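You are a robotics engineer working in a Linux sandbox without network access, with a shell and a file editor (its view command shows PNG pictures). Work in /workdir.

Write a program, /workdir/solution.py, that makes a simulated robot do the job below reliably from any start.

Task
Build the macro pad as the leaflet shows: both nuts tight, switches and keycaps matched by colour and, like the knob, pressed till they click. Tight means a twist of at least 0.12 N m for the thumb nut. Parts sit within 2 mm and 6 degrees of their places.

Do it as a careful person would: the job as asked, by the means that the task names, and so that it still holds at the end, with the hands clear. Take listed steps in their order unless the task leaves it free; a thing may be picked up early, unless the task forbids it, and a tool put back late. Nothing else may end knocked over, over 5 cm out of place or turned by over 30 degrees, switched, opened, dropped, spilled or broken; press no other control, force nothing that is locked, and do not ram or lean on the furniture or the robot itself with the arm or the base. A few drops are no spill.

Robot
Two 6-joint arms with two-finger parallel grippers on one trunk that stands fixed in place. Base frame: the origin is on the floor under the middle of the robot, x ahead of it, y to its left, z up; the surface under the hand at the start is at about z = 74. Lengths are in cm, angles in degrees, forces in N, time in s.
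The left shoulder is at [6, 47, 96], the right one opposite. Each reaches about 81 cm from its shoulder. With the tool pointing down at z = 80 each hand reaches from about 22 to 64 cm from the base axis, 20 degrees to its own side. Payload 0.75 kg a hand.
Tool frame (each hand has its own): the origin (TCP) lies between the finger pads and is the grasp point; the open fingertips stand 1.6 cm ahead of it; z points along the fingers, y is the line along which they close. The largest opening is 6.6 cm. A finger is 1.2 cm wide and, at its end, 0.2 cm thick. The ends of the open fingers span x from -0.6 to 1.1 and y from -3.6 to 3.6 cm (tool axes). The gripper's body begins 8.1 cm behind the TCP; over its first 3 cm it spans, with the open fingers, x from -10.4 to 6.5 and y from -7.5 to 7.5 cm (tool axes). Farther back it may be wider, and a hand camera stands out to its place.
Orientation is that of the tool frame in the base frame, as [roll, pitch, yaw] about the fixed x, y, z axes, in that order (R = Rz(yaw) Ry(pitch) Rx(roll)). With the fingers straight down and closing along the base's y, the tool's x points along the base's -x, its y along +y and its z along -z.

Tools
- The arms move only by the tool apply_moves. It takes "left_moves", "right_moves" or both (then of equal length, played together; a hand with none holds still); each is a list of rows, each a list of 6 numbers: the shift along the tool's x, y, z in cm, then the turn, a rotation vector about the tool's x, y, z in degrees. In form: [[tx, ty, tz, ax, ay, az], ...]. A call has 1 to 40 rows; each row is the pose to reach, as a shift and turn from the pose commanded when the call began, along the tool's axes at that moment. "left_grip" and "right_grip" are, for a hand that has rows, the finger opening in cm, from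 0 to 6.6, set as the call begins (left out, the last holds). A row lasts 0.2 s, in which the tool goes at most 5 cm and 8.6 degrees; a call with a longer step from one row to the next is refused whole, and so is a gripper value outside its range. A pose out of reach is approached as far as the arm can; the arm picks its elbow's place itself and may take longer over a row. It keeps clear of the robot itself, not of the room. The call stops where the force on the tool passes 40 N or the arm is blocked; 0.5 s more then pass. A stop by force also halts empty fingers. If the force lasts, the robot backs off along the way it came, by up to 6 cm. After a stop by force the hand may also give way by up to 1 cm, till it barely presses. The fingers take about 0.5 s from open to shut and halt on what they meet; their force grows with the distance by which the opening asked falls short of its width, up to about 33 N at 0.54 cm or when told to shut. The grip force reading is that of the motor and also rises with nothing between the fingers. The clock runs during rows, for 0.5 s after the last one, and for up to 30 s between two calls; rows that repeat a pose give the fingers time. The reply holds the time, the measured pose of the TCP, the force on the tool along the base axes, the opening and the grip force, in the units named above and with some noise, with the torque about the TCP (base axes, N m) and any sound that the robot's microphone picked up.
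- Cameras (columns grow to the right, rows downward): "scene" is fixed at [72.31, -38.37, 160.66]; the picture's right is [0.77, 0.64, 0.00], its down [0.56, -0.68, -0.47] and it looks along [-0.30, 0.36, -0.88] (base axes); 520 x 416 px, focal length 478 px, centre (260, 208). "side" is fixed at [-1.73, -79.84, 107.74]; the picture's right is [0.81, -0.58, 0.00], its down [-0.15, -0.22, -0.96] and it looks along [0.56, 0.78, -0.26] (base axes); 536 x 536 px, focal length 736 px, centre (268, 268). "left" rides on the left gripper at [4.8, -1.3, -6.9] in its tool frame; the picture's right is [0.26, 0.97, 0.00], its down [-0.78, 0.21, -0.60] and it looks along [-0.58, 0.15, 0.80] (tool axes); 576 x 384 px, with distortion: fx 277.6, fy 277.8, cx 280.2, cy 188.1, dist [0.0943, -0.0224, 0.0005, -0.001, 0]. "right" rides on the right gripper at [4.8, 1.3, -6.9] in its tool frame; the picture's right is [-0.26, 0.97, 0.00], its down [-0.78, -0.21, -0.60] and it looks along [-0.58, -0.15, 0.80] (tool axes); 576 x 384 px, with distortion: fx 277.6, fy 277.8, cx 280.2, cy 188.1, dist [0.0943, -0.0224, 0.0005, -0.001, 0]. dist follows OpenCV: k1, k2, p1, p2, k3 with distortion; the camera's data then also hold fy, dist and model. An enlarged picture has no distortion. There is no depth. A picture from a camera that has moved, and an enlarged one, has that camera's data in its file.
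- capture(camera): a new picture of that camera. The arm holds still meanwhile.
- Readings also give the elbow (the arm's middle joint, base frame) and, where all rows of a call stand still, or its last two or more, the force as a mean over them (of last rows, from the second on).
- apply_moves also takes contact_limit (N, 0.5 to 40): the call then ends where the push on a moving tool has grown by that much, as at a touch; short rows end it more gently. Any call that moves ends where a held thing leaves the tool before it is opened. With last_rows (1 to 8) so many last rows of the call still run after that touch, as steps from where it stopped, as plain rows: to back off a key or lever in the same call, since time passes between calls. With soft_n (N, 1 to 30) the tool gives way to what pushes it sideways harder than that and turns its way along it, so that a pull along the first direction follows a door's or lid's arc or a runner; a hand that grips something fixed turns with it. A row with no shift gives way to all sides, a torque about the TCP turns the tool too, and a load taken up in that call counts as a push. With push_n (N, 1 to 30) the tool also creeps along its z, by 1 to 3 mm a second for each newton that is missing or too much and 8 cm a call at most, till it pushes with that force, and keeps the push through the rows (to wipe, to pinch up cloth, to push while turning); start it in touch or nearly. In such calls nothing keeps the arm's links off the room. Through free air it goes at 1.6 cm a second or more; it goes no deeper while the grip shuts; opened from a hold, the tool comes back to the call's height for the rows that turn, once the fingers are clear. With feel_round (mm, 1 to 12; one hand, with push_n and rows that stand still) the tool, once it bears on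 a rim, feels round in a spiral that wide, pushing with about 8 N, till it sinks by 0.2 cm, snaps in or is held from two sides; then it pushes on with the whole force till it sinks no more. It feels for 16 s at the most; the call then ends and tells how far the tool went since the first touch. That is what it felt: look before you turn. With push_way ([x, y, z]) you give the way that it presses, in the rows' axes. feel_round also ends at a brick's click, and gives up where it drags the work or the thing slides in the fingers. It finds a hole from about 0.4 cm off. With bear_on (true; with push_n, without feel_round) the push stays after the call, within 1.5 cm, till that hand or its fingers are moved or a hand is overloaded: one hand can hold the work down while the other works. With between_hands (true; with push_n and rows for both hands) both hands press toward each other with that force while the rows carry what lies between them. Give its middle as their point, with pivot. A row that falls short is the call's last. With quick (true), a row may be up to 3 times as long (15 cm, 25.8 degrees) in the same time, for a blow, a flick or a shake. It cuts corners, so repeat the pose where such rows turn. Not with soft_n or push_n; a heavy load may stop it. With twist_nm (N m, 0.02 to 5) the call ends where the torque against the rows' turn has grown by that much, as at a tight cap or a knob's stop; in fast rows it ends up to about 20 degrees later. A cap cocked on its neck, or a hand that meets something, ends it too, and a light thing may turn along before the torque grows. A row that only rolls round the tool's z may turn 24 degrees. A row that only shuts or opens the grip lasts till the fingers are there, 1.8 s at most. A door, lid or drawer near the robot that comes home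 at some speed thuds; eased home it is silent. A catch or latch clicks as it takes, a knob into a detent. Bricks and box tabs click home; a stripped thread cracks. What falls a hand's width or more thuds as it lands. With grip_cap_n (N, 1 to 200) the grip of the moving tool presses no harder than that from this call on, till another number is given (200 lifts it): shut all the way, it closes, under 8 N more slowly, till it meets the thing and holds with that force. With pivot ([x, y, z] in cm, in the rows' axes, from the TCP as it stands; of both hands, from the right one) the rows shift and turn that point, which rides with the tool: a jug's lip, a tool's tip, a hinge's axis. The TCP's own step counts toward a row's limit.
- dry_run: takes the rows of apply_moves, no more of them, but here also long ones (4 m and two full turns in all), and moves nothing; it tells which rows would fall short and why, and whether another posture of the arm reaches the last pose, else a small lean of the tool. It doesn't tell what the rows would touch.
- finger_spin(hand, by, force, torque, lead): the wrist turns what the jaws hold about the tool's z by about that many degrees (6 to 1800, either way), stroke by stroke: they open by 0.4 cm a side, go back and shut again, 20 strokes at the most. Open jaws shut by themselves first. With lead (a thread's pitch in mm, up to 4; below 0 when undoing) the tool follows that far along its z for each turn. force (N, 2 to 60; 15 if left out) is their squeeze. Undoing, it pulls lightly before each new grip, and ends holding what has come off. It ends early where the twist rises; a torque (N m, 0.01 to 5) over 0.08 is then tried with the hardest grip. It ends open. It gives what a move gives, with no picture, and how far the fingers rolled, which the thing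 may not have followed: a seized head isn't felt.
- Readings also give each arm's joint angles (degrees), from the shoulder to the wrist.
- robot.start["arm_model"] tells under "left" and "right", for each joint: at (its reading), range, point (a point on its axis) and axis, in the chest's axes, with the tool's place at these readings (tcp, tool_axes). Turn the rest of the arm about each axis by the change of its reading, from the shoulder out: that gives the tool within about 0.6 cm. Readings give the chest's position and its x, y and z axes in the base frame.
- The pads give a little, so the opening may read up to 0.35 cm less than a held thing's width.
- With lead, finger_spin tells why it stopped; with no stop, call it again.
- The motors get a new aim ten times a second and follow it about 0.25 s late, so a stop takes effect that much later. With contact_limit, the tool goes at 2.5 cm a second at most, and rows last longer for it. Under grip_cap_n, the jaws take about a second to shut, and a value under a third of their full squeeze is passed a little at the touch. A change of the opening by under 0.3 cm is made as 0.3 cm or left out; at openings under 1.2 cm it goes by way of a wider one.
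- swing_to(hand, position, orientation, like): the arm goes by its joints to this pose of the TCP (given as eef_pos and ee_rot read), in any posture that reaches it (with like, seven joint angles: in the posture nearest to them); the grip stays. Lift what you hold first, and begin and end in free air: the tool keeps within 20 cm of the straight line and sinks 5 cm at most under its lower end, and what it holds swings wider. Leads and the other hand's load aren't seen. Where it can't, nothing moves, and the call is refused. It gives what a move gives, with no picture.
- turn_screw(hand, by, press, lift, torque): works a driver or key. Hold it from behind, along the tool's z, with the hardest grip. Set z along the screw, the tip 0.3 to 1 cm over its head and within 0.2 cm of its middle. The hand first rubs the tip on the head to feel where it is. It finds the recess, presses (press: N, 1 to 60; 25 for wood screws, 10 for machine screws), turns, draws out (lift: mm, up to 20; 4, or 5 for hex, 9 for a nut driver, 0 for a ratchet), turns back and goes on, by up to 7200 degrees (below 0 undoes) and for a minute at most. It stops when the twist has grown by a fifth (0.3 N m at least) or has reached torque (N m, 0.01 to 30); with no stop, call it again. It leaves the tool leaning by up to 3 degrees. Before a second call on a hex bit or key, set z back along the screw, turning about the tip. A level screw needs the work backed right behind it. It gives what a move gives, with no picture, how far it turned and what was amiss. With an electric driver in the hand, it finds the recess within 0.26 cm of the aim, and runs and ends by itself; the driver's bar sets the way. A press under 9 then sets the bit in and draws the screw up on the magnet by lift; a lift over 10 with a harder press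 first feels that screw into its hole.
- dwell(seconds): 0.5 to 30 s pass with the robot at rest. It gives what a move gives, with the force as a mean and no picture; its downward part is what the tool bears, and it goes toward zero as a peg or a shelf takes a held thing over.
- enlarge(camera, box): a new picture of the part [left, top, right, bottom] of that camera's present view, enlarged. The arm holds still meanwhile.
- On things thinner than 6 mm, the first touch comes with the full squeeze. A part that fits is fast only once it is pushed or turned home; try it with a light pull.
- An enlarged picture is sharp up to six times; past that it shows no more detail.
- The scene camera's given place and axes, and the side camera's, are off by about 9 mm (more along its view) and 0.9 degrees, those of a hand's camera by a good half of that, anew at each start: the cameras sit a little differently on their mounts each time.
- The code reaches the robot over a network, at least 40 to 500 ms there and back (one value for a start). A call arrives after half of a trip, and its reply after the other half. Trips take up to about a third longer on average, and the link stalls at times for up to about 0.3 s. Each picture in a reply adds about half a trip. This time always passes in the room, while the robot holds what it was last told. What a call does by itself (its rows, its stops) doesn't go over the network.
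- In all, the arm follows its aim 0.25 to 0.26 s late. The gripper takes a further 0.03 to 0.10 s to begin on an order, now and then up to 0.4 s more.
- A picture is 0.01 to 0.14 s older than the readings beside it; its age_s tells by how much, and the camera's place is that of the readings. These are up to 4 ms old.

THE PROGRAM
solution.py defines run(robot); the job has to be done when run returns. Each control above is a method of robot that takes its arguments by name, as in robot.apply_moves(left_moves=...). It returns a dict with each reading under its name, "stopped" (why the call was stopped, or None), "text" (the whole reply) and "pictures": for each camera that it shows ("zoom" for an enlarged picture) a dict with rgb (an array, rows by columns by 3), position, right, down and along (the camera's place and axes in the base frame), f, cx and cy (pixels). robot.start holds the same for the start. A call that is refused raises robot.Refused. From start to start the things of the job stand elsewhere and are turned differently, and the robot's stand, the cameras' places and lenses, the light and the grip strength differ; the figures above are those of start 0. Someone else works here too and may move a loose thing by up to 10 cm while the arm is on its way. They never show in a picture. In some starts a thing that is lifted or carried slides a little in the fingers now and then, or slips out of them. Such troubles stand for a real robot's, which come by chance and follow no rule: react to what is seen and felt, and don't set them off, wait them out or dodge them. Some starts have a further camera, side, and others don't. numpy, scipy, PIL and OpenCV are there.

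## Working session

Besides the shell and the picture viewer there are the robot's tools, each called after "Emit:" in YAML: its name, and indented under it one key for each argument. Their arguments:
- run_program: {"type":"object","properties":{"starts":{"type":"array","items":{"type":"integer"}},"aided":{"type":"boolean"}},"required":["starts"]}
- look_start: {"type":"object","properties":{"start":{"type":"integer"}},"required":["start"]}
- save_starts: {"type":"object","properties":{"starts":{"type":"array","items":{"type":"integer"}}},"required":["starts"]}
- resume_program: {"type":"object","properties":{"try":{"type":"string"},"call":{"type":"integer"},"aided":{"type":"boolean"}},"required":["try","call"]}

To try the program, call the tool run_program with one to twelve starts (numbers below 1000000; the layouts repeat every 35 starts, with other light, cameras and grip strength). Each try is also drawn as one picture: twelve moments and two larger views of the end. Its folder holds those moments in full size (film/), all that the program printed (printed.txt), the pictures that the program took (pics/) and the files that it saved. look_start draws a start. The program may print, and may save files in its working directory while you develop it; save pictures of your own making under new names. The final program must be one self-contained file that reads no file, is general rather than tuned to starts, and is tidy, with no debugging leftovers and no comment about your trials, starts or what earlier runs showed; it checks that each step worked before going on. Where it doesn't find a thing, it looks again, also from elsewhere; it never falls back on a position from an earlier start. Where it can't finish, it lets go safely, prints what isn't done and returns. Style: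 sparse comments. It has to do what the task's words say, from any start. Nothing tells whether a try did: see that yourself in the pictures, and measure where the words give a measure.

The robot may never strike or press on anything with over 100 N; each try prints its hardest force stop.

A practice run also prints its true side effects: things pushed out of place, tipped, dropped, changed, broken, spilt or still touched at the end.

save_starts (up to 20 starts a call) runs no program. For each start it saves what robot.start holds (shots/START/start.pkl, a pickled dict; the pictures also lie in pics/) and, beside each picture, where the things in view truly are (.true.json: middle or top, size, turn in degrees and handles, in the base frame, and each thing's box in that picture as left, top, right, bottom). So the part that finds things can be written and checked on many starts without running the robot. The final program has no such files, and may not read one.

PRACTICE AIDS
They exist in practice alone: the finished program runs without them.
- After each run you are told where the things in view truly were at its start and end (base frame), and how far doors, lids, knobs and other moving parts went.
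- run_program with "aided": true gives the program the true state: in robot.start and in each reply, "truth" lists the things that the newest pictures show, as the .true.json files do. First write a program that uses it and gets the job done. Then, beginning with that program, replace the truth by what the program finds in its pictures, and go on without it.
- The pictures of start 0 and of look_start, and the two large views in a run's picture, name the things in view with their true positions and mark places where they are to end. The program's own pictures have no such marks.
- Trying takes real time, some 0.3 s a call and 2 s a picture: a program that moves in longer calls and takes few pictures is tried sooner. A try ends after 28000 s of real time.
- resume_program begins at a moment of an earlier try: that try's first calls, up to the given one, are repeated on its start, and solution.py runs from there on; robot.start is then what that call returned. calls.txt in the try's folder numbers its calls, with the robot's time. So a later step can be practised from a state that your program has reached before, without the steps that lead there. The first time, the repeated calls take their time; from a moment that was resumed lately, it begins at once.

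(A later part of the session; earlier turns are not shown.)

```bash
cd /workdir && cat src/a_math.py src/b_shapes.py src/c_fit.py
```

```text
import copy
import functools
import itertools

import cv2
import numpy as np
from scipy.ndimage import maximum_filter
from scipy.spatial import ConvexHull
from scipy.spatial.transform import Rotation

TABLE = 74.0
UP = np.array([0.0, 0.0, 1.0])


# ---------------------------------------------------------------- geometry

def turn(vector):
    return cv2.Rodrigues(np.radians(np.asarray(vector, float)))[0]


def turn_of(R):
    return np.degrees(Rotation.from_matrix(R[:3, :3]).as_rotvec())


def frame(p=(0, 0, 0), R=None):
    M = np.eye(4)
    M[:3, 3] = p
    if R is not None:
        M[:3, :3] = R[:3, :3]
    return M


def flat(x, y, z=TABLE, yaw=0.0):
    return frame((x, y, z), turn((0, 0, yaw)))


def lifted(M, height):
    return frame((0, 0, height)) @ M


def inv(M):
    return frame(-M[:3, :3].T @ M[:3, 3], M[:3, :3].T)


def apply(M, points):
    return np.asarray(points, float) @ M[:3, :3].T + M[:3, 3]


def step(six):
    return frame(six[:3], turn(six[3:]))


def gap(A, B):
    """Shift and turn from A to B, in A's axes."""
    D = inv(A) @ B
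    return np.r_[D[:3, 3], turn_of(D)]


def yaw_of(M):
    return np.degrees(np.arctan2(M[1, 0] - M[0, 1], M[0, 0] + M[1, 1]))


def tilt_of(M):
    return np.degrees(np.arccos(np.clip(M[2, 2], -1, 1)))


def wrap(angle, period=360.0):
    return (angle + period / 2) % period - period / 2


def norm(v):
    return float(np.linalg.norm(v))


def unit(v):
    v = np.asarray(v, float)
    return v / (np.linalg.norm(v, axis=-1, keepdims=True) + 1e-12)


def planar(points):
    """Places on the table, as complex numbers."""
    return np.asarray(points)[..., 0] + 1j * np.asarray(points)[..., 1]


def margin(spots, centre, axis, half):
    """Distance of planar spots from a rectangle."""
    local = (spots - centre) / axis
    return np.hypot(np.maximum(np.abs(local.real) - half[0], 0), np.maximum(np.abs(local.imag) - half[1], 0))
# ---------------------------------------------------------------- shapes of the parts

class Shape:
    """Edges with the normals of their two faces, and convex solids that hide what is behind."""

    def __init__(self):
        self.edges, self.solids, self.arrays = [], [], None
        self.points = np.zeros((0, 3))

    def table(self):
        if self.arrays is None:
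            self.arrays = [np.array(column) for column in zip(*self.edges)]
        return self.arrays

    def line(self, a, b, n1=UP, n2=UP, sharp=True):
        self.edges.append((np.array(a, float), np.array(b, float), n1, n2, sharp))

    def paint(self, ring, normal=UP):
        for a, b in zip(ring, np.roll(ring, -1, 0)):
            self.line(a, b, normal, normal)
        return self

    def solid(self, *rings):
        planes = ConvexHull(np.vstack(rings)).equations
        self.solids.append(np.unique(planes.round(5), axis=0))
        self.points = np.vstack([self.points, *rings])
        return self

    def body(self, *rings, convex=True, foot=True):
        """A body through rings that run anticlockwise, from the bottom up."""
        sides = [unit(np.cross(np.roll(lo + hi, -1, 0) - lo - hi, hi - lo)) for lo, hi in zip(rings, rings[1:])]
        faces = [np.tile(-UP, (len(rings[0]), 1)), *sides, np.tile(UP, (len(rings[0]), 1))]
        for k, ring in enumerate(rings):
            for i, (a, b) in enumerate(zip(ring, np.roll(ring, -1, 0))):
                if k or foot:
                    self.line(a, b, faces[k][i], faces[k + 1][i], faces[k][i] @ faces[k + 1][i] < 0.95)
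                if k < len(sides):
                    self.line(a, rings[k + 1][i], sides[k][i - 1], sides[k][i], sides[k][i - 1] @ sides[k][i] < 0.8)
        return self.solid(*rings) if convex else self

    def joined(self, other, pose, own=True, new=True):
        """Both shapes as one, with the edges of this one, of the new one, or both."""
        shape, R = Shape(), pose[:3, :3]
        edges = [(apply(pose, a), apply(pose, b), R @ n1, R @ n2, sharp) for a, b, n1, n2, sharp in other.edges]
        shape.edges = self.edges * own + edges * new
        shape.solids = self.solids + [planes @ inv(pose) for planes in other.solids]
        shape.points = np.vstack([self.points, apply(pose, other.points)])
        return shape

    def distance(self, points):
        return np.min([(points @ planes[:, :3].T + planes[:, 3]).max(-1) for planes in self.solids], 0)


def polygon(corners, z):
    return np.array([(x, y, z) for x, y in corners], float)


def oblong(x0, x1, y0, y1, z):
    return polygon([(x0, y0), (x1, y0), (x1, y1), (x0, y1)], z)


def square(half, z, at=(0, 0), cut=0.0):
    h, c = half, half - cut
    corners = [(-c, -h), (c, -h), (h, -c), (h, c), (c, h), (-c, h), (-h, c), (-h, -c)]
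    return polygon(corners if cut else corners[::2], z) + (*at, 0)


def circle(radius, z, at=(0, 0), sides=24):
    angles = np.linspace(0, 2 * np.pi, sides, endpoint=False)
    return polygon(zip(at[0] + radius * np.cos(angles), at[1] + radius * np.sin(angles)), z)


SEATS = {'red': (-3.9, 1.6), 'orange': (-1.3, 1.6), 'yellow': (1.3, 1.6), 'green': (-3.9, -1.6),
         'blue': (-1.3, -1.6), 'purple': (1.3, -1.6), 'pink': (3.9, -1.6)}
ENCODER, STUDS = (3.9, 1.6), ((-6.4, 0.0), (6.4, 0.0))
FLOOR, RIM, DECK, STUD_TOP = 1.2, 1.8, 2.3, 3.3
PAD_X, TIP_Z = 0.36, 1.665


def case_shape():
    long, wide, x, y, notch, usb = 7.8, 3.3, 5.36, 2.66, 1.51, (-4.07, -2.95)
    shape = Shape().body(oblong(-long, long, -wide, wide, 0.2), oblong(-long, long, -wide, wide, 0.79))
    shape.solid(oblong(-long, long, -wide, wide, 0.2), oblong(-long, long, -wide, wide, FLOOR))
    for wall in ([(-long, -wide), (-notch, -wide), (-notch, -y), (-x, -y), (-x, y), (usb[0], y), (usb[0], wide), (-long, wide)],
                 [(usb[1], y), (-notch, y), (-notch, wide), (usb[1], wide)],
                 [(long, wide), (notch, wide), (notch, y), (x, y), (x, -y), (notch, -y), (notch, -wide), (long, -wide)]):
        shape.body(polygon(wall, FLOOR), polygon(wall, RIM), convex=False)
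    for block in ((-long, -x, -wide, wide), (x, long, -wide, wide), (-long, -notch, -wide, -y), (notch, long, -wide, -y),
                  (notch, long, y, wide), (usb[1], -notch, y, wide), (-long, usb[0], y, wide)):
        shape.solid(oblong(*block, 0.2), oblong(*block, RIM))
    for x0, x1, side in ((-notch, notch, wide), (-notch, notch, -wide), (*usb, wide)):
        shape.line((x0, side, FLOOR), (x1, side, FLOOR))
    for at in STUDS:
        shape.body(circle(0.25, RIM, at, 12), circle(0.25, 3.18, at, 12), circle(0.15, STUD_TOP, at, 12))
    return shape


def encoder_shape():
    shape = Shape().body(square(0.66, 0.5, ENCODER), square(0.66, 1.17, ENCODER))
    return shape.body(circle(0.3, 1.17, ENCODER, 16), circle(0.3, 2.45, ENCODER, 16), circle(0.22, 2.57, ENCODER, 16))


def board_shape():
    shape = encoder_shape().body(oblong(-5.3, 5.3, -2.6, 2.6, 0.03), oblong(-5.3, 5.3, -2.6, 2.6, 0.5))
    for x, y in SEATS.values():
        for dx, dy in ((0.4, 0), (0, 0.4), (-0.4, 0), (0, -0.4)):
            shape.paint(circle(0.135, 0.5, (x + dx, y + dy), 8))
    return shape.body(oblong(-3.94, -3.12, 2.6, 3.06, 0.06), oblong(-3.94, -3.12, 2.6, 3.06, 0.28))


def plate_shape():
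    shape = Shape().body(oblong(-7.4, 7.4, -2.9, 2.9, 0.015), oblong(-7.4, 7.4, -2.9, 2.9, 0.5))
    for at in SEATS.values():
        shape.paint(square(1.09, 0.5, at))
    for at in STUDS:
        shape.paint(circle(0.288, 0.5, at, 12))
    return shape.paint(square(0.82, 0.5, ENCODER))


def stem_shape():
    a, t = 0.2, 0.065
    cross = [(a, -t), (a, t), (t, t), (t, a), (-t, a), (-t, t), (-a, t), (-a, -t), (-t, -t), (-t, -a), (t, -a), (t, -t)]
    shape = Shape().body(polygon(cross, 1.15), polygon(cross, 1.5), convex=False, foot=False)
    shape.solid(oblong(-a, a, -t, t, 1.15), oblong(-a, a, -t, t, 1.5)).solid(oblong(-t, t, -a, a, 1.15), oblong(-t, t, -a, a, 1.5))
    return shape.paint(square(0.341, 1.155))


def switch_shape():
    shape = stem_shape().body(square(0.6, 0, cut=0.045), square(0.7, 0.11, cut=0.055), square(0.7, 0.485, cut=0.055))
    shape.body(square(0.78, 0.485), square(0.78, 0.595))
    return shape.body(square(0.757, 0.595, cut=0.085), square(0.757, 0.85, cut=0.085), square(0.59, 1.15, cut=0.085))


def cap_shape():
    shape = Shape().body(square(0.9, 0.02, cut=0.077), square(0.9, 0.47, cut=0.077), square(0.707, 1.15, cut=0.072))
    return shape.paint(square(0.765, 0.02, cut=0.07), -UP).paint(square(0.4, 0.04, cut=0.08), -UP)


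def nut_shape():
    shape = Shape().body(circle(0.89, 0.05), circle(0.89, 0.925), circle(0.844, 1.0))
    return shape.paint(circle(0.289, 1.0, sides=12)).paint(circle(0.37, 0.05, sides=12), -UP)


def knob_shape():
    shape = Shape().body(circle(0.95, 0.05), circle(0.95, 1.28)).paint(circle(0.39, 0.05, sides=12), -UP)
    return shape.body(circle(0.925, 1.28), circle(0.925, 1.46), circle(0.848, 1.55), foot=False)


def finger_shape(opening, extra=0.0):
    shape, grow = Shape(), np.array([-extra, extra])
    for side in (1, -1):
        root, tip = (sorted(side * (opening / 2 + grow + y)) for y in ((0.551, 2.781), (-0.004, 0.175)))
        shape.body(oblong(*grow + (-2.158, 1.997), *root, -4.1), oblong(*grow + (-0.132, 0.862), *tip, TIP_Z + extra))
    shape.edges = [(*edge[:4], False) for edge in shape.edges if max(edge[0][2], edge[1][2]) > 0]
    return shape


SHAPES = {'case': case_shape(), 'board': board_shape(), 'plate': plate_shape(), 'switch': switch_shape(),
          'cap': cap_shape(), 'nut': nut_shape(), 'knob': knob_shape(), 'stem': stem_shape(),
          'tray': Shape().solid(oblong(-6.5, 6.5, -12.2, 12.2, 0), oblong(-6.5, 6.5, -12.2, 12.2, 1.3))}


# ---------------------------------------------------------------- fitting shapes to pictures

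class Picture:
    def __init__(self, data):
        self.rgb = np.ascontiguousarray(data['rgb'])
        self.f, self.c = data['f'], np.array([data['cx'], data['cy']]) - 0.5
        self.size = np.array(self.rgb.shape[1::-1])
        gain = np.clip(150 / (np.percentile(self.rgb[::4, ::4].max(2), 80) + 1), 1, 3)
        smooth = cv2.GaussianBlur(np.minimum(self.rgb * np.float32(gain / 255), 1), (0, 0), 0.7)
        self.lab = cv2.cvtColor(smooth, cv2.COLOR_RGB2Lab)
        self.blockers, self.known, self.maps = [], [], {}

    def project(self, points):
        return self.f * points[..., :2] / np.maximum(points[..., 2:], 0.1) + self.c

    def ray(self, pixel):
        pixel = np.asarray(pixel, float)
        return np.concatenate([(pixel - self.c) / self.f, np.ones(pixel.shape[:-1] + (1,))], -1)

    def inside(self, pixels, margin=0):
        return np.all((pixels >= margin) & (pixels <= self.size - 1 - margin), -1)

    def read(self, pixels, image=None):
        maps = np.asarray(pixels, np.float32).reshape(len(pixels), -1, 2)
        values = cv2.remap(self.lab if image is None else image, maps, None, cv2.INTER_LINEAR,
                           borderMode=cv2.BORDER_REPLICATE)
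        return values.reshape(np.shape(pixels)[:-1] + values.shape[2:])


def hidden(points, blockers, slack=0.03):
    """Which points (camera frame) lie behind one of the (shape, pose) pairs."""
    out = np.zeros(len(points), bool)
    for shape, pose in blockers:
        back = inv(pose)
        eye, rays = back[:3, 3], points @ back[:3, :3].T
        for planes in shape.solids:
            room = -(planes[:, :3] @ eye + planes[:, 3] + slack)
            rate = rays @ planes[:, :3].T
            hit = room / np.where(np.abs(rate) < 1e-9, 1e-9, rate)
            enter = np.where(rate < 0, hit, 0).max(1)
            leave = np.where(rate >= 0, hit, 1).min(1)
            out |= enter < np.minimum(leave, 1)
    return out


def outline(pic, shape, pose, spacing=5.0, blockers=()):
    """Sample points on the edges that the picture should show, with their edge's number."""
    a, b, n1, n2, sharp = shape.table()
    eye = inv(pose)[:3, 3]
    sight = unit(eye - (a + b) / 2)
    f1, f2 = (n1 * sight).sum(1), (n2 * sight).sum(1)
    shown = np.flatnonzero((np.maximum(f1, f2) > np.where(sharp, 0.08, 0)) & (sharp | (f1 * f2 <= 0)))
    length = np.linalg.norm(pic.project(apply(pose, a[shown])) - pic.project(apply(pose, b[shown])), axis=1)
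    total = np.cumsum(np.minimum(length, 3000))
    marks = np.arange(spacing / 2, total[-1] if len(total) else 0, spacing)
    slot = np.searchsorted(total, marks)
    edge = shown[slot]
    share = (total[slot] - marks) / np.minimum(length, 3000)[slot]
    points = a[edge] + (b - a)[edge] * share[:, None]
    seen = apply(pose, points)
    keep = pic.inside(pic.project(seen), 3) & (seen[:, 2] > 1)
    keep[keep] = ~hidden(seen[keep], [(shape, pose), *pic.blockers, *blockers])
    return points[keep], unit(b - a)[edge[keep]], edge[keep]


def across(pic, pose, points, tangents):
    pixels = pic.project(apply(pose, points))
    along = unit(pic.project(apply(pose, points + 0.01 * tangents)) - pixels)
    return pixels, along, np.c_[-along[:, 1], along[:, 0]]


def find_edges(pic, pixels, along, normal, reach, count=3):
    """The strongest colour steps across each sample: their offsets and strengths."""
    stride = max(1.0, reach / 14)
    offsets = np.arange(-np.ceil(reach / stride) - 2, np.ceil(reach / stride) + 3) * stride
    grid = (pixels[:, None, None] + offsets[None, :, None, None] * normal[:, None, None]
            + np.array([-2.0, 0, 2.0])[None, None, :, None] * along[:, None, None])
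    profile = pic.read(grid).mean(2) * (0.8, 1, 1)
    slope = np.linalg.norm(profile[:, 2:] - profile[:, :-2], axis=2)
    left, mid, right = slope[:, :-2], slope[:, 1:-1], slope[:, 2:]
    peak = np.where((mid >= left) & (mid > right), mid, 0)
    fine = offsets[2:-2] + stride * np.clip(0.5 * (left - right) / np.minimum(left + right - 2 * mid, -1e-6), -0.5, 0.5)
    best = np.argsort(-peak, 1)[:, :count]
    return np.take_along_axis(fine, best, 1), np.take_along_axis(peak, best, 1)


class Fit:
    def __init__(self, pose, info=None, score=0.0, count=0):
        self.pose, self.info, self.score, self.count = pose, info, score, count

    def turned(self, angle):
        both = np.kron(np.eye(2), turn((0, 0, angle)))
        return Fit(self.pose @ flat(0, 0, 0, angle), both.T @ self.info @ both, self.score, self.count)


def fit(pic, shape, pose, spread, reach=0.3, blockers=(), prior=None, spacing=5.0):
    """Refine a pose (camera frame). Spread: how far it may lie from the prior, in its own axes."""
    prior = pose if prior is None else prior
    stiff = np.diag(1 / np.asarray(spread, float) ** 2)
    scale = pic.f / norm(pose[:3, 3])
    last = max(2.5, 0.035 * scale)
    span = max(reach * scale, last)
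    for span in np.geomspace(span, last, 2 + int(np.log(span / last) / 0.45)):
        points, tangents, _ = outline(pic, shape, pose, spacing, blockers)
        if len(points) < 12:
            return Fit(pose)
        pixels, along, normal = across(pic, pose, points, tangents)
        offset, strength = find_edges(pic, pixels, along, normal, span)
        trust = strength ** 2 / (strength ** 2 + 9.0) * (strength / (strength.max(1, keepdims=True) + 1e-6)) ** 0.5
        target = (pixels * normal).sum(1)[:, None] + offset
        for width in np.array([0.6, 0.45, 0.35, 0.3]) * span:
            seen = apply(pose, points)
            miss = target - (pic.project(seen) * normal).sum(1)[:, None]
            weight = trust * np.exp(-0.5 * (miss / width) ** 2)
            weight = weight / (weight.sum(1, keepdims=True) + 0.15)
            pull = pic.f / seen[:, 2:] * np.c_[normal, -(normal * seen[:, :2]).sum(1) / seen[:, 2]] @ pose[:3, :3]
            J = np.c_[pull, np.radians(np.cross(points, pull))]
            noise = (2.0 * width) ** 2 * max(1.0, len(points) / 150)
            info = (J * weight.sum(1)[:, None]).T @ J / noise
            push = J.T @ (weight * miss).sum(1) / noise + stiff @ gap(pose, prior)
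            pose = pose @ step(np.linalg.solve(info + stiff, push))
    match = (trust * np.exp(-0.5 * (miss / (0.5 * last)) ** 2)).max(1)
    return Fit(pose, info, float(match.mean()), len(points))


def cells(pic, shape, pose, shrink, spacing, blockers=()):
    """Direction, row and column of an outline's samples in the edge maps."""
    pixels, _, normal = across(pic, pose, *outline(pic, shape, pose, spacing * shrink, blockers)[:2])
    u, v = np.round((pixels + 0.5) / shrink - 0.5).astype(int).T
    return np.round(np.arctan2(normal[:, 1], normal[:, 0]) * 8 / np.pi).astype(int) % 8, v, u


def edge_maps(pic, shrink):
    """Edge strength across each of eight directions, saturated and widened; edges of known things are left out."""
    small = cv2.resize(pic.lab, None, fx=1 / shrink, fy=1 / shrink, interpolation=cv2.INTER_AREA) * np.float32((0.8, 1, 1))
    gx, gy = (cv2.Sobel(small, cv2.CV_32F, *d, scale=0.25) for d in ((1, 0), (0, 1)))
    xx, xy, yy = (gx * gx).sum(2), (gx * gy).sum(2), (gy * gy).sum(2)
    maps = []
    for angle in np.arange(8) * np.pi / 8:
        power = xx * np.cos(angle) ** 2 + xy * np.sin(2 * angle) + yy * np.sin(angle) ** 2
        share = (power / (xx + yy + 1e-6)) ** 3
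        maps.append(cv2.GaussianBlur((share * power / (power + 30)).astype(np.float32), (0, 0), 0.8))
    known = np.zeros((8, len(small) + 1, small.shape[1] + 1), bool)
    for shape, pose in pic.known:
        known[cells(pic, shape, pose, shrink, 0.8)] = True
    return np.array(maps) * (1 - np.float32(0.75) * maximum_filter(known, 3, mode='wrap')[:, :-1, :-1])


def search(pic, shape, poses, radius, spread, grain=0.1, tries=3, blockers=()):
    """Slide the outlines of the poses over the picture; refine the best places. Best fit first."""
    scale = pic.f / norm(poses[0][:3, 3])
    shrink = max(1.0, round(2 * grain * scale) / 2)
    n = int(np.ceil(radius * scale / shrink))
    if shrink not in pic.maps:
        pic.maps[shrink] = edge_maps(pic, shrink)
    maps = np.pad(pic.maps[shrink], ((0, 0), (n + 1, n + 1), (n + 1, n + 1)))
    windows = np.lib.stride_tricks.sliding_window_view(maps, (2 * n + 1, 2 * n + 1), (1, 2))
    peaks = []
    for pose in poses:
        way, v, u = cells(pic, shape, pose, shrink, 2.5, blockers)
        if len(way) < 12:
            continue
        score = windows[way, v + 1, u + 1].mean(0)
        rows, columns = np.nonzero(score >= cv2.dilate(score, np.ones((5, 5))))
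        for k in np.argsort(-score[rows, columns])[:tries]:
            sight = pic.ray(pic.project(pose[:3, 3]) + shrink * (np.array([columns[k], rows[k]]) - n))
            peaks.append((score[rows[k], columns[k]], len(way), frame(unit(sight) * norm(pose[:3, 3]), pose)))
    usual = np.median([peak[1] for peak in peaks] or [1])
    peaks.sort(key=lambda peak: -peak[0] * min(1, peak[1] / usual))
    fits = [fit(pic, shape, pose, spread, 2.5 * grain, blockers) for _, _, pose in peaks[:tries]]
    return sorted(fits, key=lambda f: -f.score) or [Fit(poses[0])]
```

```bash
cd /workdir && cat src/d_arm.py src/e_world.py src/f_move.py
```

```text
# ---------------------------------------------------------------- the arms

AXES = (2, 1, 1, 2, 1, 2)
LINKS = ((0, 0, 0), (0, 0, 0), (5.955, 0, 30), (0, 0, 30), (0, 0, 0), (0, 0, 0))
HAND = 20.0
LOWEST, HIGHEST = np.array([-120, -95, 22, -100, 12, -168.0]), np.array([120, 67.5, 165, 100, 120, 168.0])
PLAY = np.array([0.28, 0.68, 0.3, 0.05, 0.03, 0.25])
GIVE = np.array([0, 0.2, 0.2, 0, 0, 0])
MOUNT = {'left': frame((4.8, -1.3, -6.9), turn((-31.15, -24.0, 72.5))),
         'right': frame((4.8, 1.3, -6.9), turn((-25.66, -33.42, 100.83)))}
DOWN = np.diag([-1.0, 1.0, -1.0, 1.0])


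class Trouble(Exception):
    pass


def check(reply):
    if reply['stopped'] or 'out of reach' in reply['text']:
        raise Trouble(reply['stopped'] or 'the arm does not get there')


def downward(point, yaw=0.0, lean=0.0):
    """A tool pose; at yaw 0 the camera is on the side of -x and a lean points the fingers toward +x."""
    return frame(point, turn((0, 0, yaw)) @ turn((0, -lean, 0))) @ DOWN


def loads(q):
    """How each of three flex terms bends the joints."""
    a = np.radians(q)
    upper, fore = np.sin(a[1] + 0.196), np.sin(a[1] + a[2])
    hand = fore * np.cos(a[4]) + np.cos(a[1] + a[2]) * np.sin(a[4]) * np.cos(a[3])
    out = np.zeros((6, 3))
    out[1, 0], out[2, 1], out[4, 2] = upper + 0.6 * fore + 0.15 * hand, fore + 0.3 * hand, hand
    return out


def sag(q):
    return np.array([0, -0.9 * loads(q)[1, 0], -0.55, 0, 0, 0])


class Arm:
    """One arm. Poses are true ones: errors holds its joint offsets, flex and camera mount."""

    def __init__(self, robot, state, hand):
        self.robot, self.state, self.hand = robot, state, hand
        side = 1 if hand == 'right' else -1
        self.signs = np.array([side, 1, 1, side, 1, side])
        self.shoulder = np.array([6.0, -47.0 * side, 96.0])
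        self.lens = state['pictures'][hand]
        self.errors, self.lag, self.white = np.zeros(15), np.zeros(6), np.zeros(2)
        self.parked = self.clicked = False

    def call(self, name, **arguments):
        reply = getattr(self.robot, name)(**arguments)
        self.state.update(reply)
        heard = ' '.join(line for line in reply['text'].splitlines() if line.startswith('heard'))
        self.clicked = (self.clicked or 'snap' in heard or 'click' in heard) and 'pop' not in heard
        return reply

    def reading(self, name):
        return np.array(self.state[f'{self.hand}_{name}'], float)

    def chain(self, q):
        frames = [frame(self.shoulder)]
        for axis, link, angle in zip(AXES, LINKS, q * self.signs):
            frames.append(frames[-1] @ frame(link, turn(np.eye(3)[axis] * angle)))
        return frames[1:] + [frames[-1] @ frame((0, 0, HAND))]

    def rates(self, frames, pose):
        """Shift and turn of a pose that rides on the hand, in its own axes, per degree of each joint."""
        axes = np.array([F[:3, k] for F, k in zip(frames, AXES)]) * self.signs[:, None]
        levers = pose[:3, 3] - np.array([F[:3, 3] for F in frames[:6]])
        return np.c_[np.radians(np.cross(axes, levers)) @ pose[:3, :3], axes @ pose[:3, :3]].T

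    def joints(self):
        """The joint readings, sharpened by the finer reading of the TCP."""
        q = np.delete(self.reading('joint angles'), 2)
        frames = self.chain(q)
        read = frame(self.reading('eef_pos'), Rotation.from_euler('xyz', self.reading('ee_rot'), True).as_matrix())
        weight = np.array([5, 5, 5, 1, 1, 1.0])
        A = np.r_[self.rates(frames, frames[-1]) * weight[:, None], np.eye(6)]
        return q + np.linalg.lstsq(A, np.r_[gap(frames[-1], read) * weight, np.zeros(6)], rcond=None)[0]

    def bend(self, q):
        return self.errors[:6] + loads(q) @ self.errors[6:9]

    def tool(self, q=None):
        q = self.joints() if q is None else q
        return self.chain(q + self.bend(q))[-1]

    def mount(self):
        return MOUNT[self.hand] @ step(self.errors[9:])

    def solve(self, pose):
        """Joint readings that put the tool at a pose; None if it is out of reach."""
        wrist = pose[:3, 3] - HAND * pose[:3, 2] - self.shoulder
        out, upper, fore = np.hypot(*wrist[:2]), norm(LINKS[2]), norm(LINKS[3])
        cosine = (wrist @ wrist - upper ** 2 - fore ** 2) / (2 * upper * fore)
        if abs(cosine) >= 1:
            return None
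        elbow, kink = np.arccos(cosine), np.arctan2(LINKS[2][0], LINKS[2][2])
        rise = np.arctan2(out, wrist[2]) - np.arctan2(fore * np.sin(elbow), upper + fore * cosine)
        q = np.degrees([np.arctan2(wrist[1], wrist[0]), rise - kink, elbow + kink])
        W = (turn((0, 0, q[0])) @ turn((0, q[1] + q[2], 0))).T @ pose[:3, :3]
        q = np.r_[q, np.degrees([np.arctan2(W[1, 2], W[0, 2]), np.arccos(np.clip(W[2, 2], -1, 1)),
                                 np.arctan2(W[2, 1], -W[2, 0])])] * self.signs
        q = q - self.bend(q - self.bend(q))
        return q if np.all((q > LOWEST) & (q < HIGHEST)) else None

    def bearing(self, point):
        return np.degrees(np.arctan2(point[1] - self.shoulder[1], point[0] - self.shoulder[0]))

    def reach(self, spots):
        return np.abs(spots - planar(self.shoulder))

    def vantage(self, point, distance, yaw, slant):
        """The tool's pose from which a point shows above the fingers."""
        ray = turn((0, 0, self.bearing(point))) @ turn((0, -slant, 0)) @ -UP
        down = unit(np.cross(ray, turn((0, 0, yaw))[:, 1]))
        camera = frame(point - distance * ray, np.c_[np.cross(down, ray), down, ray] @ turn((-23.7, 0, 0)))
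        return camera @ inv(self.mount())

    def play(self, path, grip=None, hold=0, loaded=False, **options):
        """Run the joints through a path, one row each, aiming ahead by their sag and friction."""
        before = last = self.joints()
        start, rows, way = self.chain(before + sag(before) + self.lag)[-1], [], np.zeros(6)
        for q in path:
            way, last = np.clip(way + (q - last) / 0.12, -1, 1), q
            aim = q + sag(q) + PLAY * way
            rows.append(gap(start, self.chain(aim)[-1]).tolist())
        count = int(max(norm(rows[0][:3]) / 2.5, norm(rows[0][3:]) / 8.4)) + 1
        rows[:1] = np.linspace(np.zeros(6), rows[0], min(count, 6) + 1)[1:].tolist()
        options[f'{self.hand}_moves'] = rows + rows[-1:] * hold
        if grip is not None:
            options[f'{self.hand}_grip'] = float(np.clip(grip, 0, 6.6))
        reply = self.call('apply_moves', **options)
        now = self.joints()
        lag = aim - now - sag(now)
        due = np.where(np.abs(now - before) > 0.5, PLAY * way, np.clip(lag, -PLAY, PLAY))
        self.lag = due if reply['stopped'] else lag if loaded else due + np.clip(0.6 * (lag - due), -0.25, 0.25)
        return reply

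    def stay(self, grip=None, rows=1, **options):
        options[f'{self.hand}_moves'] = [[0.0] * 6] * rows
        if grip is not None:
            options[f'{self.hand}_grip'] = float(np.clip(grip, 0, 6.6))
        return self.call('apply_moves', **options)

    def lean(self, force):
        """Bear down harder by a force, straight, through the give of the shoulder and the elbow."""
        q = self.joints()
        frames = self.chain(q)
        sink = frames[-1][2, :3] @ self.rates(frames, frames[-1])[:3]
        first = q + sag(q) + self.lag
        aim = first - GIVE * np.degrees(sink) / 100 * force
        hop = gap(self.chain(first)[-1], self.chain(aim)[-1])
        reply = self.call('apply_moves', **{f'{self.hand}_moves': [(hop * s).tolist() for s in (0.33, 0.67, 1, 1)]})
        now = self.joints()
        self.lag = -sag(now) if reply['stopped'] else aim - now - sag(now)
        return reply

    def line(self, start, end, pace=2.0):
        """Joints along the straight line between two poses."""
        hop = gap(start, end)
        path = [self.solve(start @ step(hop * s)) for s in easing(max(norm(hop[:3]) / pace, norm(hop[3:]) / 5))]
        if path[-1] is None:
            raise Trouble(f'the {self.hand} hand cannot reach {end[:3, 3].round(1)}')
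        return [q for q in path if q is not None]

    def slide(self, pose, pace=2.0, **options):
        return self.follow(self.line(self.tool(), pose, pace), **options)

    def follow(self, path, **options):
        for k in range(0, len(path), 34):
            reply = self.play(path[k:k + 34], **options)
            if reply['stopped']:
                break
        return reply

    def miss(self, pose, point):
        """Where a point of the tool has yet to go, in base axes, and the turn that is left."""
        here = self.tool() @ frame(point)
        return apply(pose, point) - here[:3, 3], gap(here, pose)[3:]

    def nudge(self, pose, point, drop, **options):
        """One step: down, and sideways onto a pose by the wrist, which sticks least, unless that is far off."""
        q, (off, twist) = self.joints(), self.miss(pose, point)
        frames = self.chain(q + self.bend(q))
        here = frames[-1] @ frame(point)
        J = self.rates(frames, here)
        J[:3] = here[:3, :3] @ J[:3]
        if norm(off[:2]) > 0.3 or norm(twist[:2]) > 1.3:
            change = np.linalg.solve(J, np.r_[off[:2], -drop, twist])
        else:
            weight = np.array([30, 30, 0, 1, 1, 3])
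            change = np.linalg.solve(J, np.r_[0, 0, -drop, 0, 0, 0])
            change[3:] += np.linalg.lstsq(J[:, 3:] * weight[:, None], np.r_[off, twist] * weight, rcond=None)[0]
        check(self.play([q + change * 0.6, q + change], **options))

    def settle(self, pose, point=(PAD_X, 0, TIP_Z), side=0.1, height=0.2):
        for _ in range(4):
            off, twist = self.miss(pose, point)
            if norm(off[:2]) < side and abs(off[2]) < height and norm(twist[:2]) < 1.3 and abs(twist[2]) < 0.6:
                break
            self.nudge(pose, point, -off[2] * (abs(off[2]) > height))

    def sink(self, pose, point=(PAD_X, 0, TIP_Z), near=0.08):
        """Step down to a pose, or till something bears the tool; how far above the pose it ends."""
        height, extra, free = -self.miss(pose, point)[0][2], 0.0, 3.0
        for _ in range(16):
            if height < near:
                break
            self.nudge(pose, point, min(height, 0.22) + extra, loaded=True)
            before, height = height, -self.miss(pose, point)[0][2]
            force = self.reading('wrist_force')[2]
            if before - height < 0.08:
                if force > free + 3:
                    break
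                extra += 0.07
        return height


def easing(need):
    """Shares of the way for rows that start and end gently and are at most 1 / need long."""
    count = int(np.ceil(need)) + 3
    speed = np.minimum(np.minimum(np.arange(1, count + 1) / 2, np.arange(count, 0, -1) ** 1.5 / 6), 1)
    return np.cumsum(speed) / speed.sum()


# ---------------------------------------------------------------- where things are, and how the arms err

RESTING, PROPPED = np.array([5, 5, 0.03, 0.2, 0.2, 60]), np.array([5, 5, 2, 15, 15, 60])
ERRORS = np.r_[[2.5] * 6, [0.5] * 3, [0.5] * 3, [0.5] * 3]
ROUND = ('nut', 'knob')
LARGE = ('case', 'board', 'plate')
MIDDLE = 0.6 * UP


class Thing:
    def __init__(self, kind, pose, colour=None, spread=RESTING):
        self.kind, self.pose, self.colour = kind, pose, colour
        self.rest, self.spread, self.shape, self.score = pose, spread, SHAPES[kind], 0.0
        self.tints, self.failures = [], []

    def __str__(self):
        return f'{self.colour} {self.kind}' if self.colour else self.kind

    @property
    def place(self):
        return self.pose[:3, 3]

    @property
    def middle(self):
        return apply(self.pose, MIDDLE)

    @property
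    def spot(self):
        return planar(self.middle if self.tipped else self.place)

    @property
    def tipped(self):
        return tilt_of(self.pose) > 30 and self.kind not in LARGE

    @property
    def half(self):
        return -self.shape.points[:, :2].min(0)

    @property
    def heights(self):
        return apply(self.pose, self.shape.points)[:, 2]

    def margin(self, spots):
        return margin(spots, self.spot, np.exp(1j * np.radians(yaw_of(self.pose))), self.half)

    def rim(self):
        ring = oblong(*self.half[[0, 0, 1, 1]] * (-1, 1, -1, 1), 0)
        count = int(self.half.max()) + 1
        return planar(apply(self.pose, np.linspace(ring, np.roll(ring, 1, 0), count, endpoint=False))).ravel()


class View(Picture):
    """An enlarged picture of a hand camera, of the given width in cm about a point."""

    def __init__(self, arm, point=None, width=None, box=None):
        if box is None:
            lens = arm.lens
            x, y, z = apply(inv(arm.tool() @ arm.mount()), point)
            square_radius = min((x * x + y * y) / z ** 2, 2)
            bulge = 1 + lens['dist'][0] * square_radius + lens['dist'][1] * square_radius ** 2
            whole = np.array(lens['rgb'].shape[1::-1])
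            size = whole * np.clip(lens['f'] * width / z / whole[0], 1 / 6, 1)
            centre = lens['f'] * bulge * np.array([x, y]) / z + (lens['cx'], lens['cy'])
            corner = np.clip(centre - size / 2, 0, whole - size)
            box = np.r_[corner, corner + size]
        super().__init__(arm.call('enlarge', camera=arm.hand, box=[int(v) for v in box])['pictures']['zoom'])
        self.arm, self.q, self.opening = arm, arm.joints(), float(arm.reading('width'))
        self.blockers = [(finger_shape(self.opening, 0.06), inv(arm.mount()))]

    def camera(self):
        return self.arm.tool(self.q) @ self.arm.mount()

    def local(self, pose):
        return inv(self.camera()) @ pose

    def ground(self, pixel, height=TABLE):
        camera = self.camera()
        ray = self.ray(pixel) @ camera[:3, :3].T
        return camera[:3, 3] + ray * (height - camera[2, 3]) / np.minimum(ray[..., 2:], -0.05)


class World:
    """Fits the arms' errors and the things' poses to all sightings at once."""

    def __init__(self, arms):
        self.arms, self.sightings = arms, []

    def note(self, view, thing, found):
        """A thing of None stands for the fingers of the hand that took the view."""
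        noise = np.diag(np.square([0.025, 0.025, 0.025, 0.1, 0.1, 0.1]))
        sight = found.pose[:3, 3] @ found.pose[:3, :3]
        small = thing is not None and thing.kind not in LARGE
        noise[:3, :3] += np.outer(sight, sight) * (0.012 if small else 0.003) ** 2
        if small:
            noise[3:, 3:] += np.diag(np.square([1, 1, 500 if thing.kind in ROUND else 0.5]))
        weight = np.linalg.solve(np.eye(6) + found.info @ noise, found.info)
        self.sightings.append((view.arm, view.q, thing, found.pose, weight))

    def move(self, thing, pose):
        """The thing is at a new pose; its earlier sightings stay with a copy."""
        former = copy.copy(thing)
        self.sightings = [(*s[:2], former, *s[3:]) if s[2] is thing else s for s in self.sightings]
        thing.pose = thing.rest = pose if thing.spread is PROPPED else flat(*pose[:2, 3], thing.rest[2, 3], yaw_of(pose))

    def update(self, view, thing, found):
        """Add a sighting. If it does not agree with the earlier ones, the thing has moved."""
        self.note(view, thing, found)
        self.adjust()
        miss = gap(view.local(thing.pose), found.pose)
        if miss @ self.sightings[-1][4] @ miss > 25:
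            self.sightings.pop()
            self.move(thing, view.camera() @ found.pose)
            self.note(view, thing, found)
            self.adjust(3)

    def adjust(self, rounds=2):
        things = list({id(s[2]): s[2] for s in self.sightings if s[2] is not None}.values())
        slots = {id(thing): 30 + 6 * k for k, thing in enumerate(things)}
        stiff = 1 / np.concatenate([ERRORS, ERRORS, *(thing.spread for thing in things)]) ** 2
        for _ in range(rounds):
            H = np.diag(stiff)
            push = stiff * np.concatenate([-arm.errors for arm in self.arms] + [gap(t.pose, t.rest) for t in things])
            for arm, q, thing, seen, weight in self.sightings:
                J, columns = np.zeros((6, 15)), 15 * self.arms.index(arm) + np.arange(15)
                due = inv(arm.mount())
                if thing is not None:
                    frames = arm.chain(q + arm.bend(q))
                    due = due @ inv(frames[-1]) @ thing.pose
                    J[:, :6] = -arm.rates(frames, thing.pose)
                    J[:, 6:9] = J[:, :6] @ loads(q)
                    J, columns = np.c_[J, np.eye(6)], np.r_[columns, slots[id(thing)] + np.arange(6)]
                back = due[:3, :3].T
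                J[:3, 9:12] = J[3:, 12:15] = -back
                J[:3, 12:15] = -back @ np.radians(np.cross(np.eye(3), due[:3, 3])).T
                miss = gap(due, seen)
                weight = weight / (1 + miss @ weight @ miss / 25) ** 0.75
                H[np.ix_(columns, columns)] += J.T @ weight @ J
                push[columns] += J.T @ weight @ miss
            change = np.linalg.solve(H, push)
            for k, arm in enumerate(self.arms):
                arm.errors = arm.errors + change[15 * k:15 * k + 15]
            for thing in things:
                thing.pose = thing.pose @ step(change[slots[id(thing)]:][:6])


# ---------------------------------------------------------------- moving about

BODY = np.array([(x, y, -7.5) for x in (-2.8, 2.8) for y in (-7.6, 0, 7.6)]
                + [(x, y, z) for x, z in ((-12.2, -11), (-10.8, -8), (5.5, -6.5), (6.5, -8.1)) for y in (-2.5, 2.5)])
# Balls (centre, radius) that the controller keeps clear of the robot's stand.
GUARDS = np.array([(x, side * y, z, r) for x, y, z, r in ((-0.7, 2.2, -4, 5.2), (0.3, 6, -8, 3)) for side in (-1, 1)])
STAND_X, STAND_Z = 17.0, 84.3
LEAFLET_SLOPE, LEAFLET_TOP = 0.42, 103.0


def finger_points(opening):
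    return np.array([(PAD_X - 0.07 * h + x * (0.5 + 0.28 * h), side * (opening / 2 + y * (0.18 + 0.45 * h)), TIP_Z - h)
                     for side in (-1, 1) for h in (0, 0.6, 1.2, 2.2, 4) for x in (-1, 0, 1) for y in (0, 1)])


class Mover:
    def __init__(self, robot):
        self.state = dict(robot.start)
        self.arms = self.builder, self.helper = Arm(robot, self.state, 'left'), Arm(robot, self.state, 'right')
        self.world = World(self.arms)
        self.loose, self.hints, self.filled = [], [], []
        self.pad = self.tray = self.held = self.holder = None
        self.leaflet, self.stage, self.searches, self.nuts = 56.0, 0, 0, [None, None]

    def things(self):
        return self.loose + [self.pad] * (self.pad is not None)

    def overreach(self, pose):
        """How far the hand's body would stand in the leaflet."""
        x, _, z = apply(pose, BODY).T
        return (x + 1 - self.leaflet - LEAFLET_SLOPE * (z - TABLE) - 3 * np.maximum(z - LEAFLET_TOP, 0)).max()

    def usable(self, arm, pose):
        q = arm.solve(pose)
        if q is None or q[2] < 36 or abs(q[5]) > 160 or self.overreach(pose) > 0:
            return False
        x, _, z = apply(pose, np.r_[GUARDS[:, :3], BODY]).T
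        clearance = np.hypot(np.maximum(x - STAND_X, 0), np.maximum(z - STAND_Z, 0))
        return np.all(clearance > np.r_[GUARDS[:, 3], [0.3] * len(BODY)]) and z.min() > TABLE + 1.5

    def room(self, pose, opening, but=None):
        """The least distance between the hand and the things."""
        points = apply(pose, np.r_[finger_points(opening), BODY])
        near = [t for t in self.things() if t is not but and t.margin(planar(points)).min() < 1.5]
        return min([t.shape.distance(apply(inv(t.pose), points)).min() for t in near] + [1.5])

    def level(self, poses):
        """The height of the TCP at which the hand and its load pass over everything along these poses."""
        points = np.r_[finger_points(6.6 * (self.held is None))[::5], BODY]
        if self.held is not None:
            points = np.r_[points, apply(self.held.grasp, self.held.shape.points)]
        points = np.array([apply(pose, points) - (0, 0, pose[2, 3]) for pose in poses])
        skyline = np.full(points.shape[:2], TABLE + (1.7 if self.held else 4.0))
        for thing in self.things():
            skyline = np.maximum(skyline, thing.heights.max() * (thing.margin(planar(points)) < 3))
        return (skyline + 1.1 - points[..., 2]).max()

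    def travel(self, arm, goal, grip=None):
        """Up, across and down to a pose, with the other arm out of the way."""
        for other in self.arms:
            if other is not arm and not other.parked:
                self.park(other)
        arm.parked = False
        self.cross(arm, goal, grip)

    def park(self, arm):
        self.cross(arm, downward((26, np.sign(arm.shoulder[1]) * 40, 98)))
        arm.parked = True

    def cross(self, arm, goal, grip=None):
        start, first, last = arm.tool(), arm.joints(), arm.solve(goal)
        if last is None:
            raise Trouble(f'the {arm.hand} hand cannot reach {goal[:3, 3].round(1)}')
        level = self.level([arm.tool(q) for q in np.linspace(first, last, 30)])
        rise, sink = (max(level - pose[2, 3], 0) for pose in (start, goal))
        up = arm.line(start, lifted(start, rise)) if rise > 0.3 else [first]
        down = arm.line(lifted(goal, sink), goal) if sink > 0.3 else [last]
        marks = [arm.tool(q) for q in np.linspace(up[-1], down[0], 9)]
        hops = np.array([gap(a, b) for a, b in zip(marks, marks[1:])])
        need = 8 * max(np.linalg.norm(hops[:, :3], axis=1).max() / 3, np.linalg.norm(hops[:, 3:], axis=1).max() / 6)
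        allowed, across = max(self.overreach(marks[0]), self.overreach(marks[-1]), 0), []
        for share in easing(need):
            q = up[-1] + (down[0] - up[-1]) * share
            pose = arm.tool(q)
            pose[2, 3] = marks[0][2, 3] + (marks[-1][2, 3] - marks[0][2, 3]) * share
            pose[0, 3] -= max(self.overreach(pose) - allowed, 0)
            mended = arm.solve(pose)
            across.append(q if mended is None else mended)
        check(arm.follow(up + across + down, grip=grip))

    def view_from_above(self, arm, point, distance, yaw=0.0, **framing):
        """A view as steep as the arm can manage; None if it cannot get one."""
        for slant in range(12, 60, 4):
            pose = arm.vantage(point, distance, yaw, slant)
            if self.usable(arm, pose):
                self.travel(arm, pose, None if self.held else 6.6)
                return View(arm, point, **framing)
        return None
```

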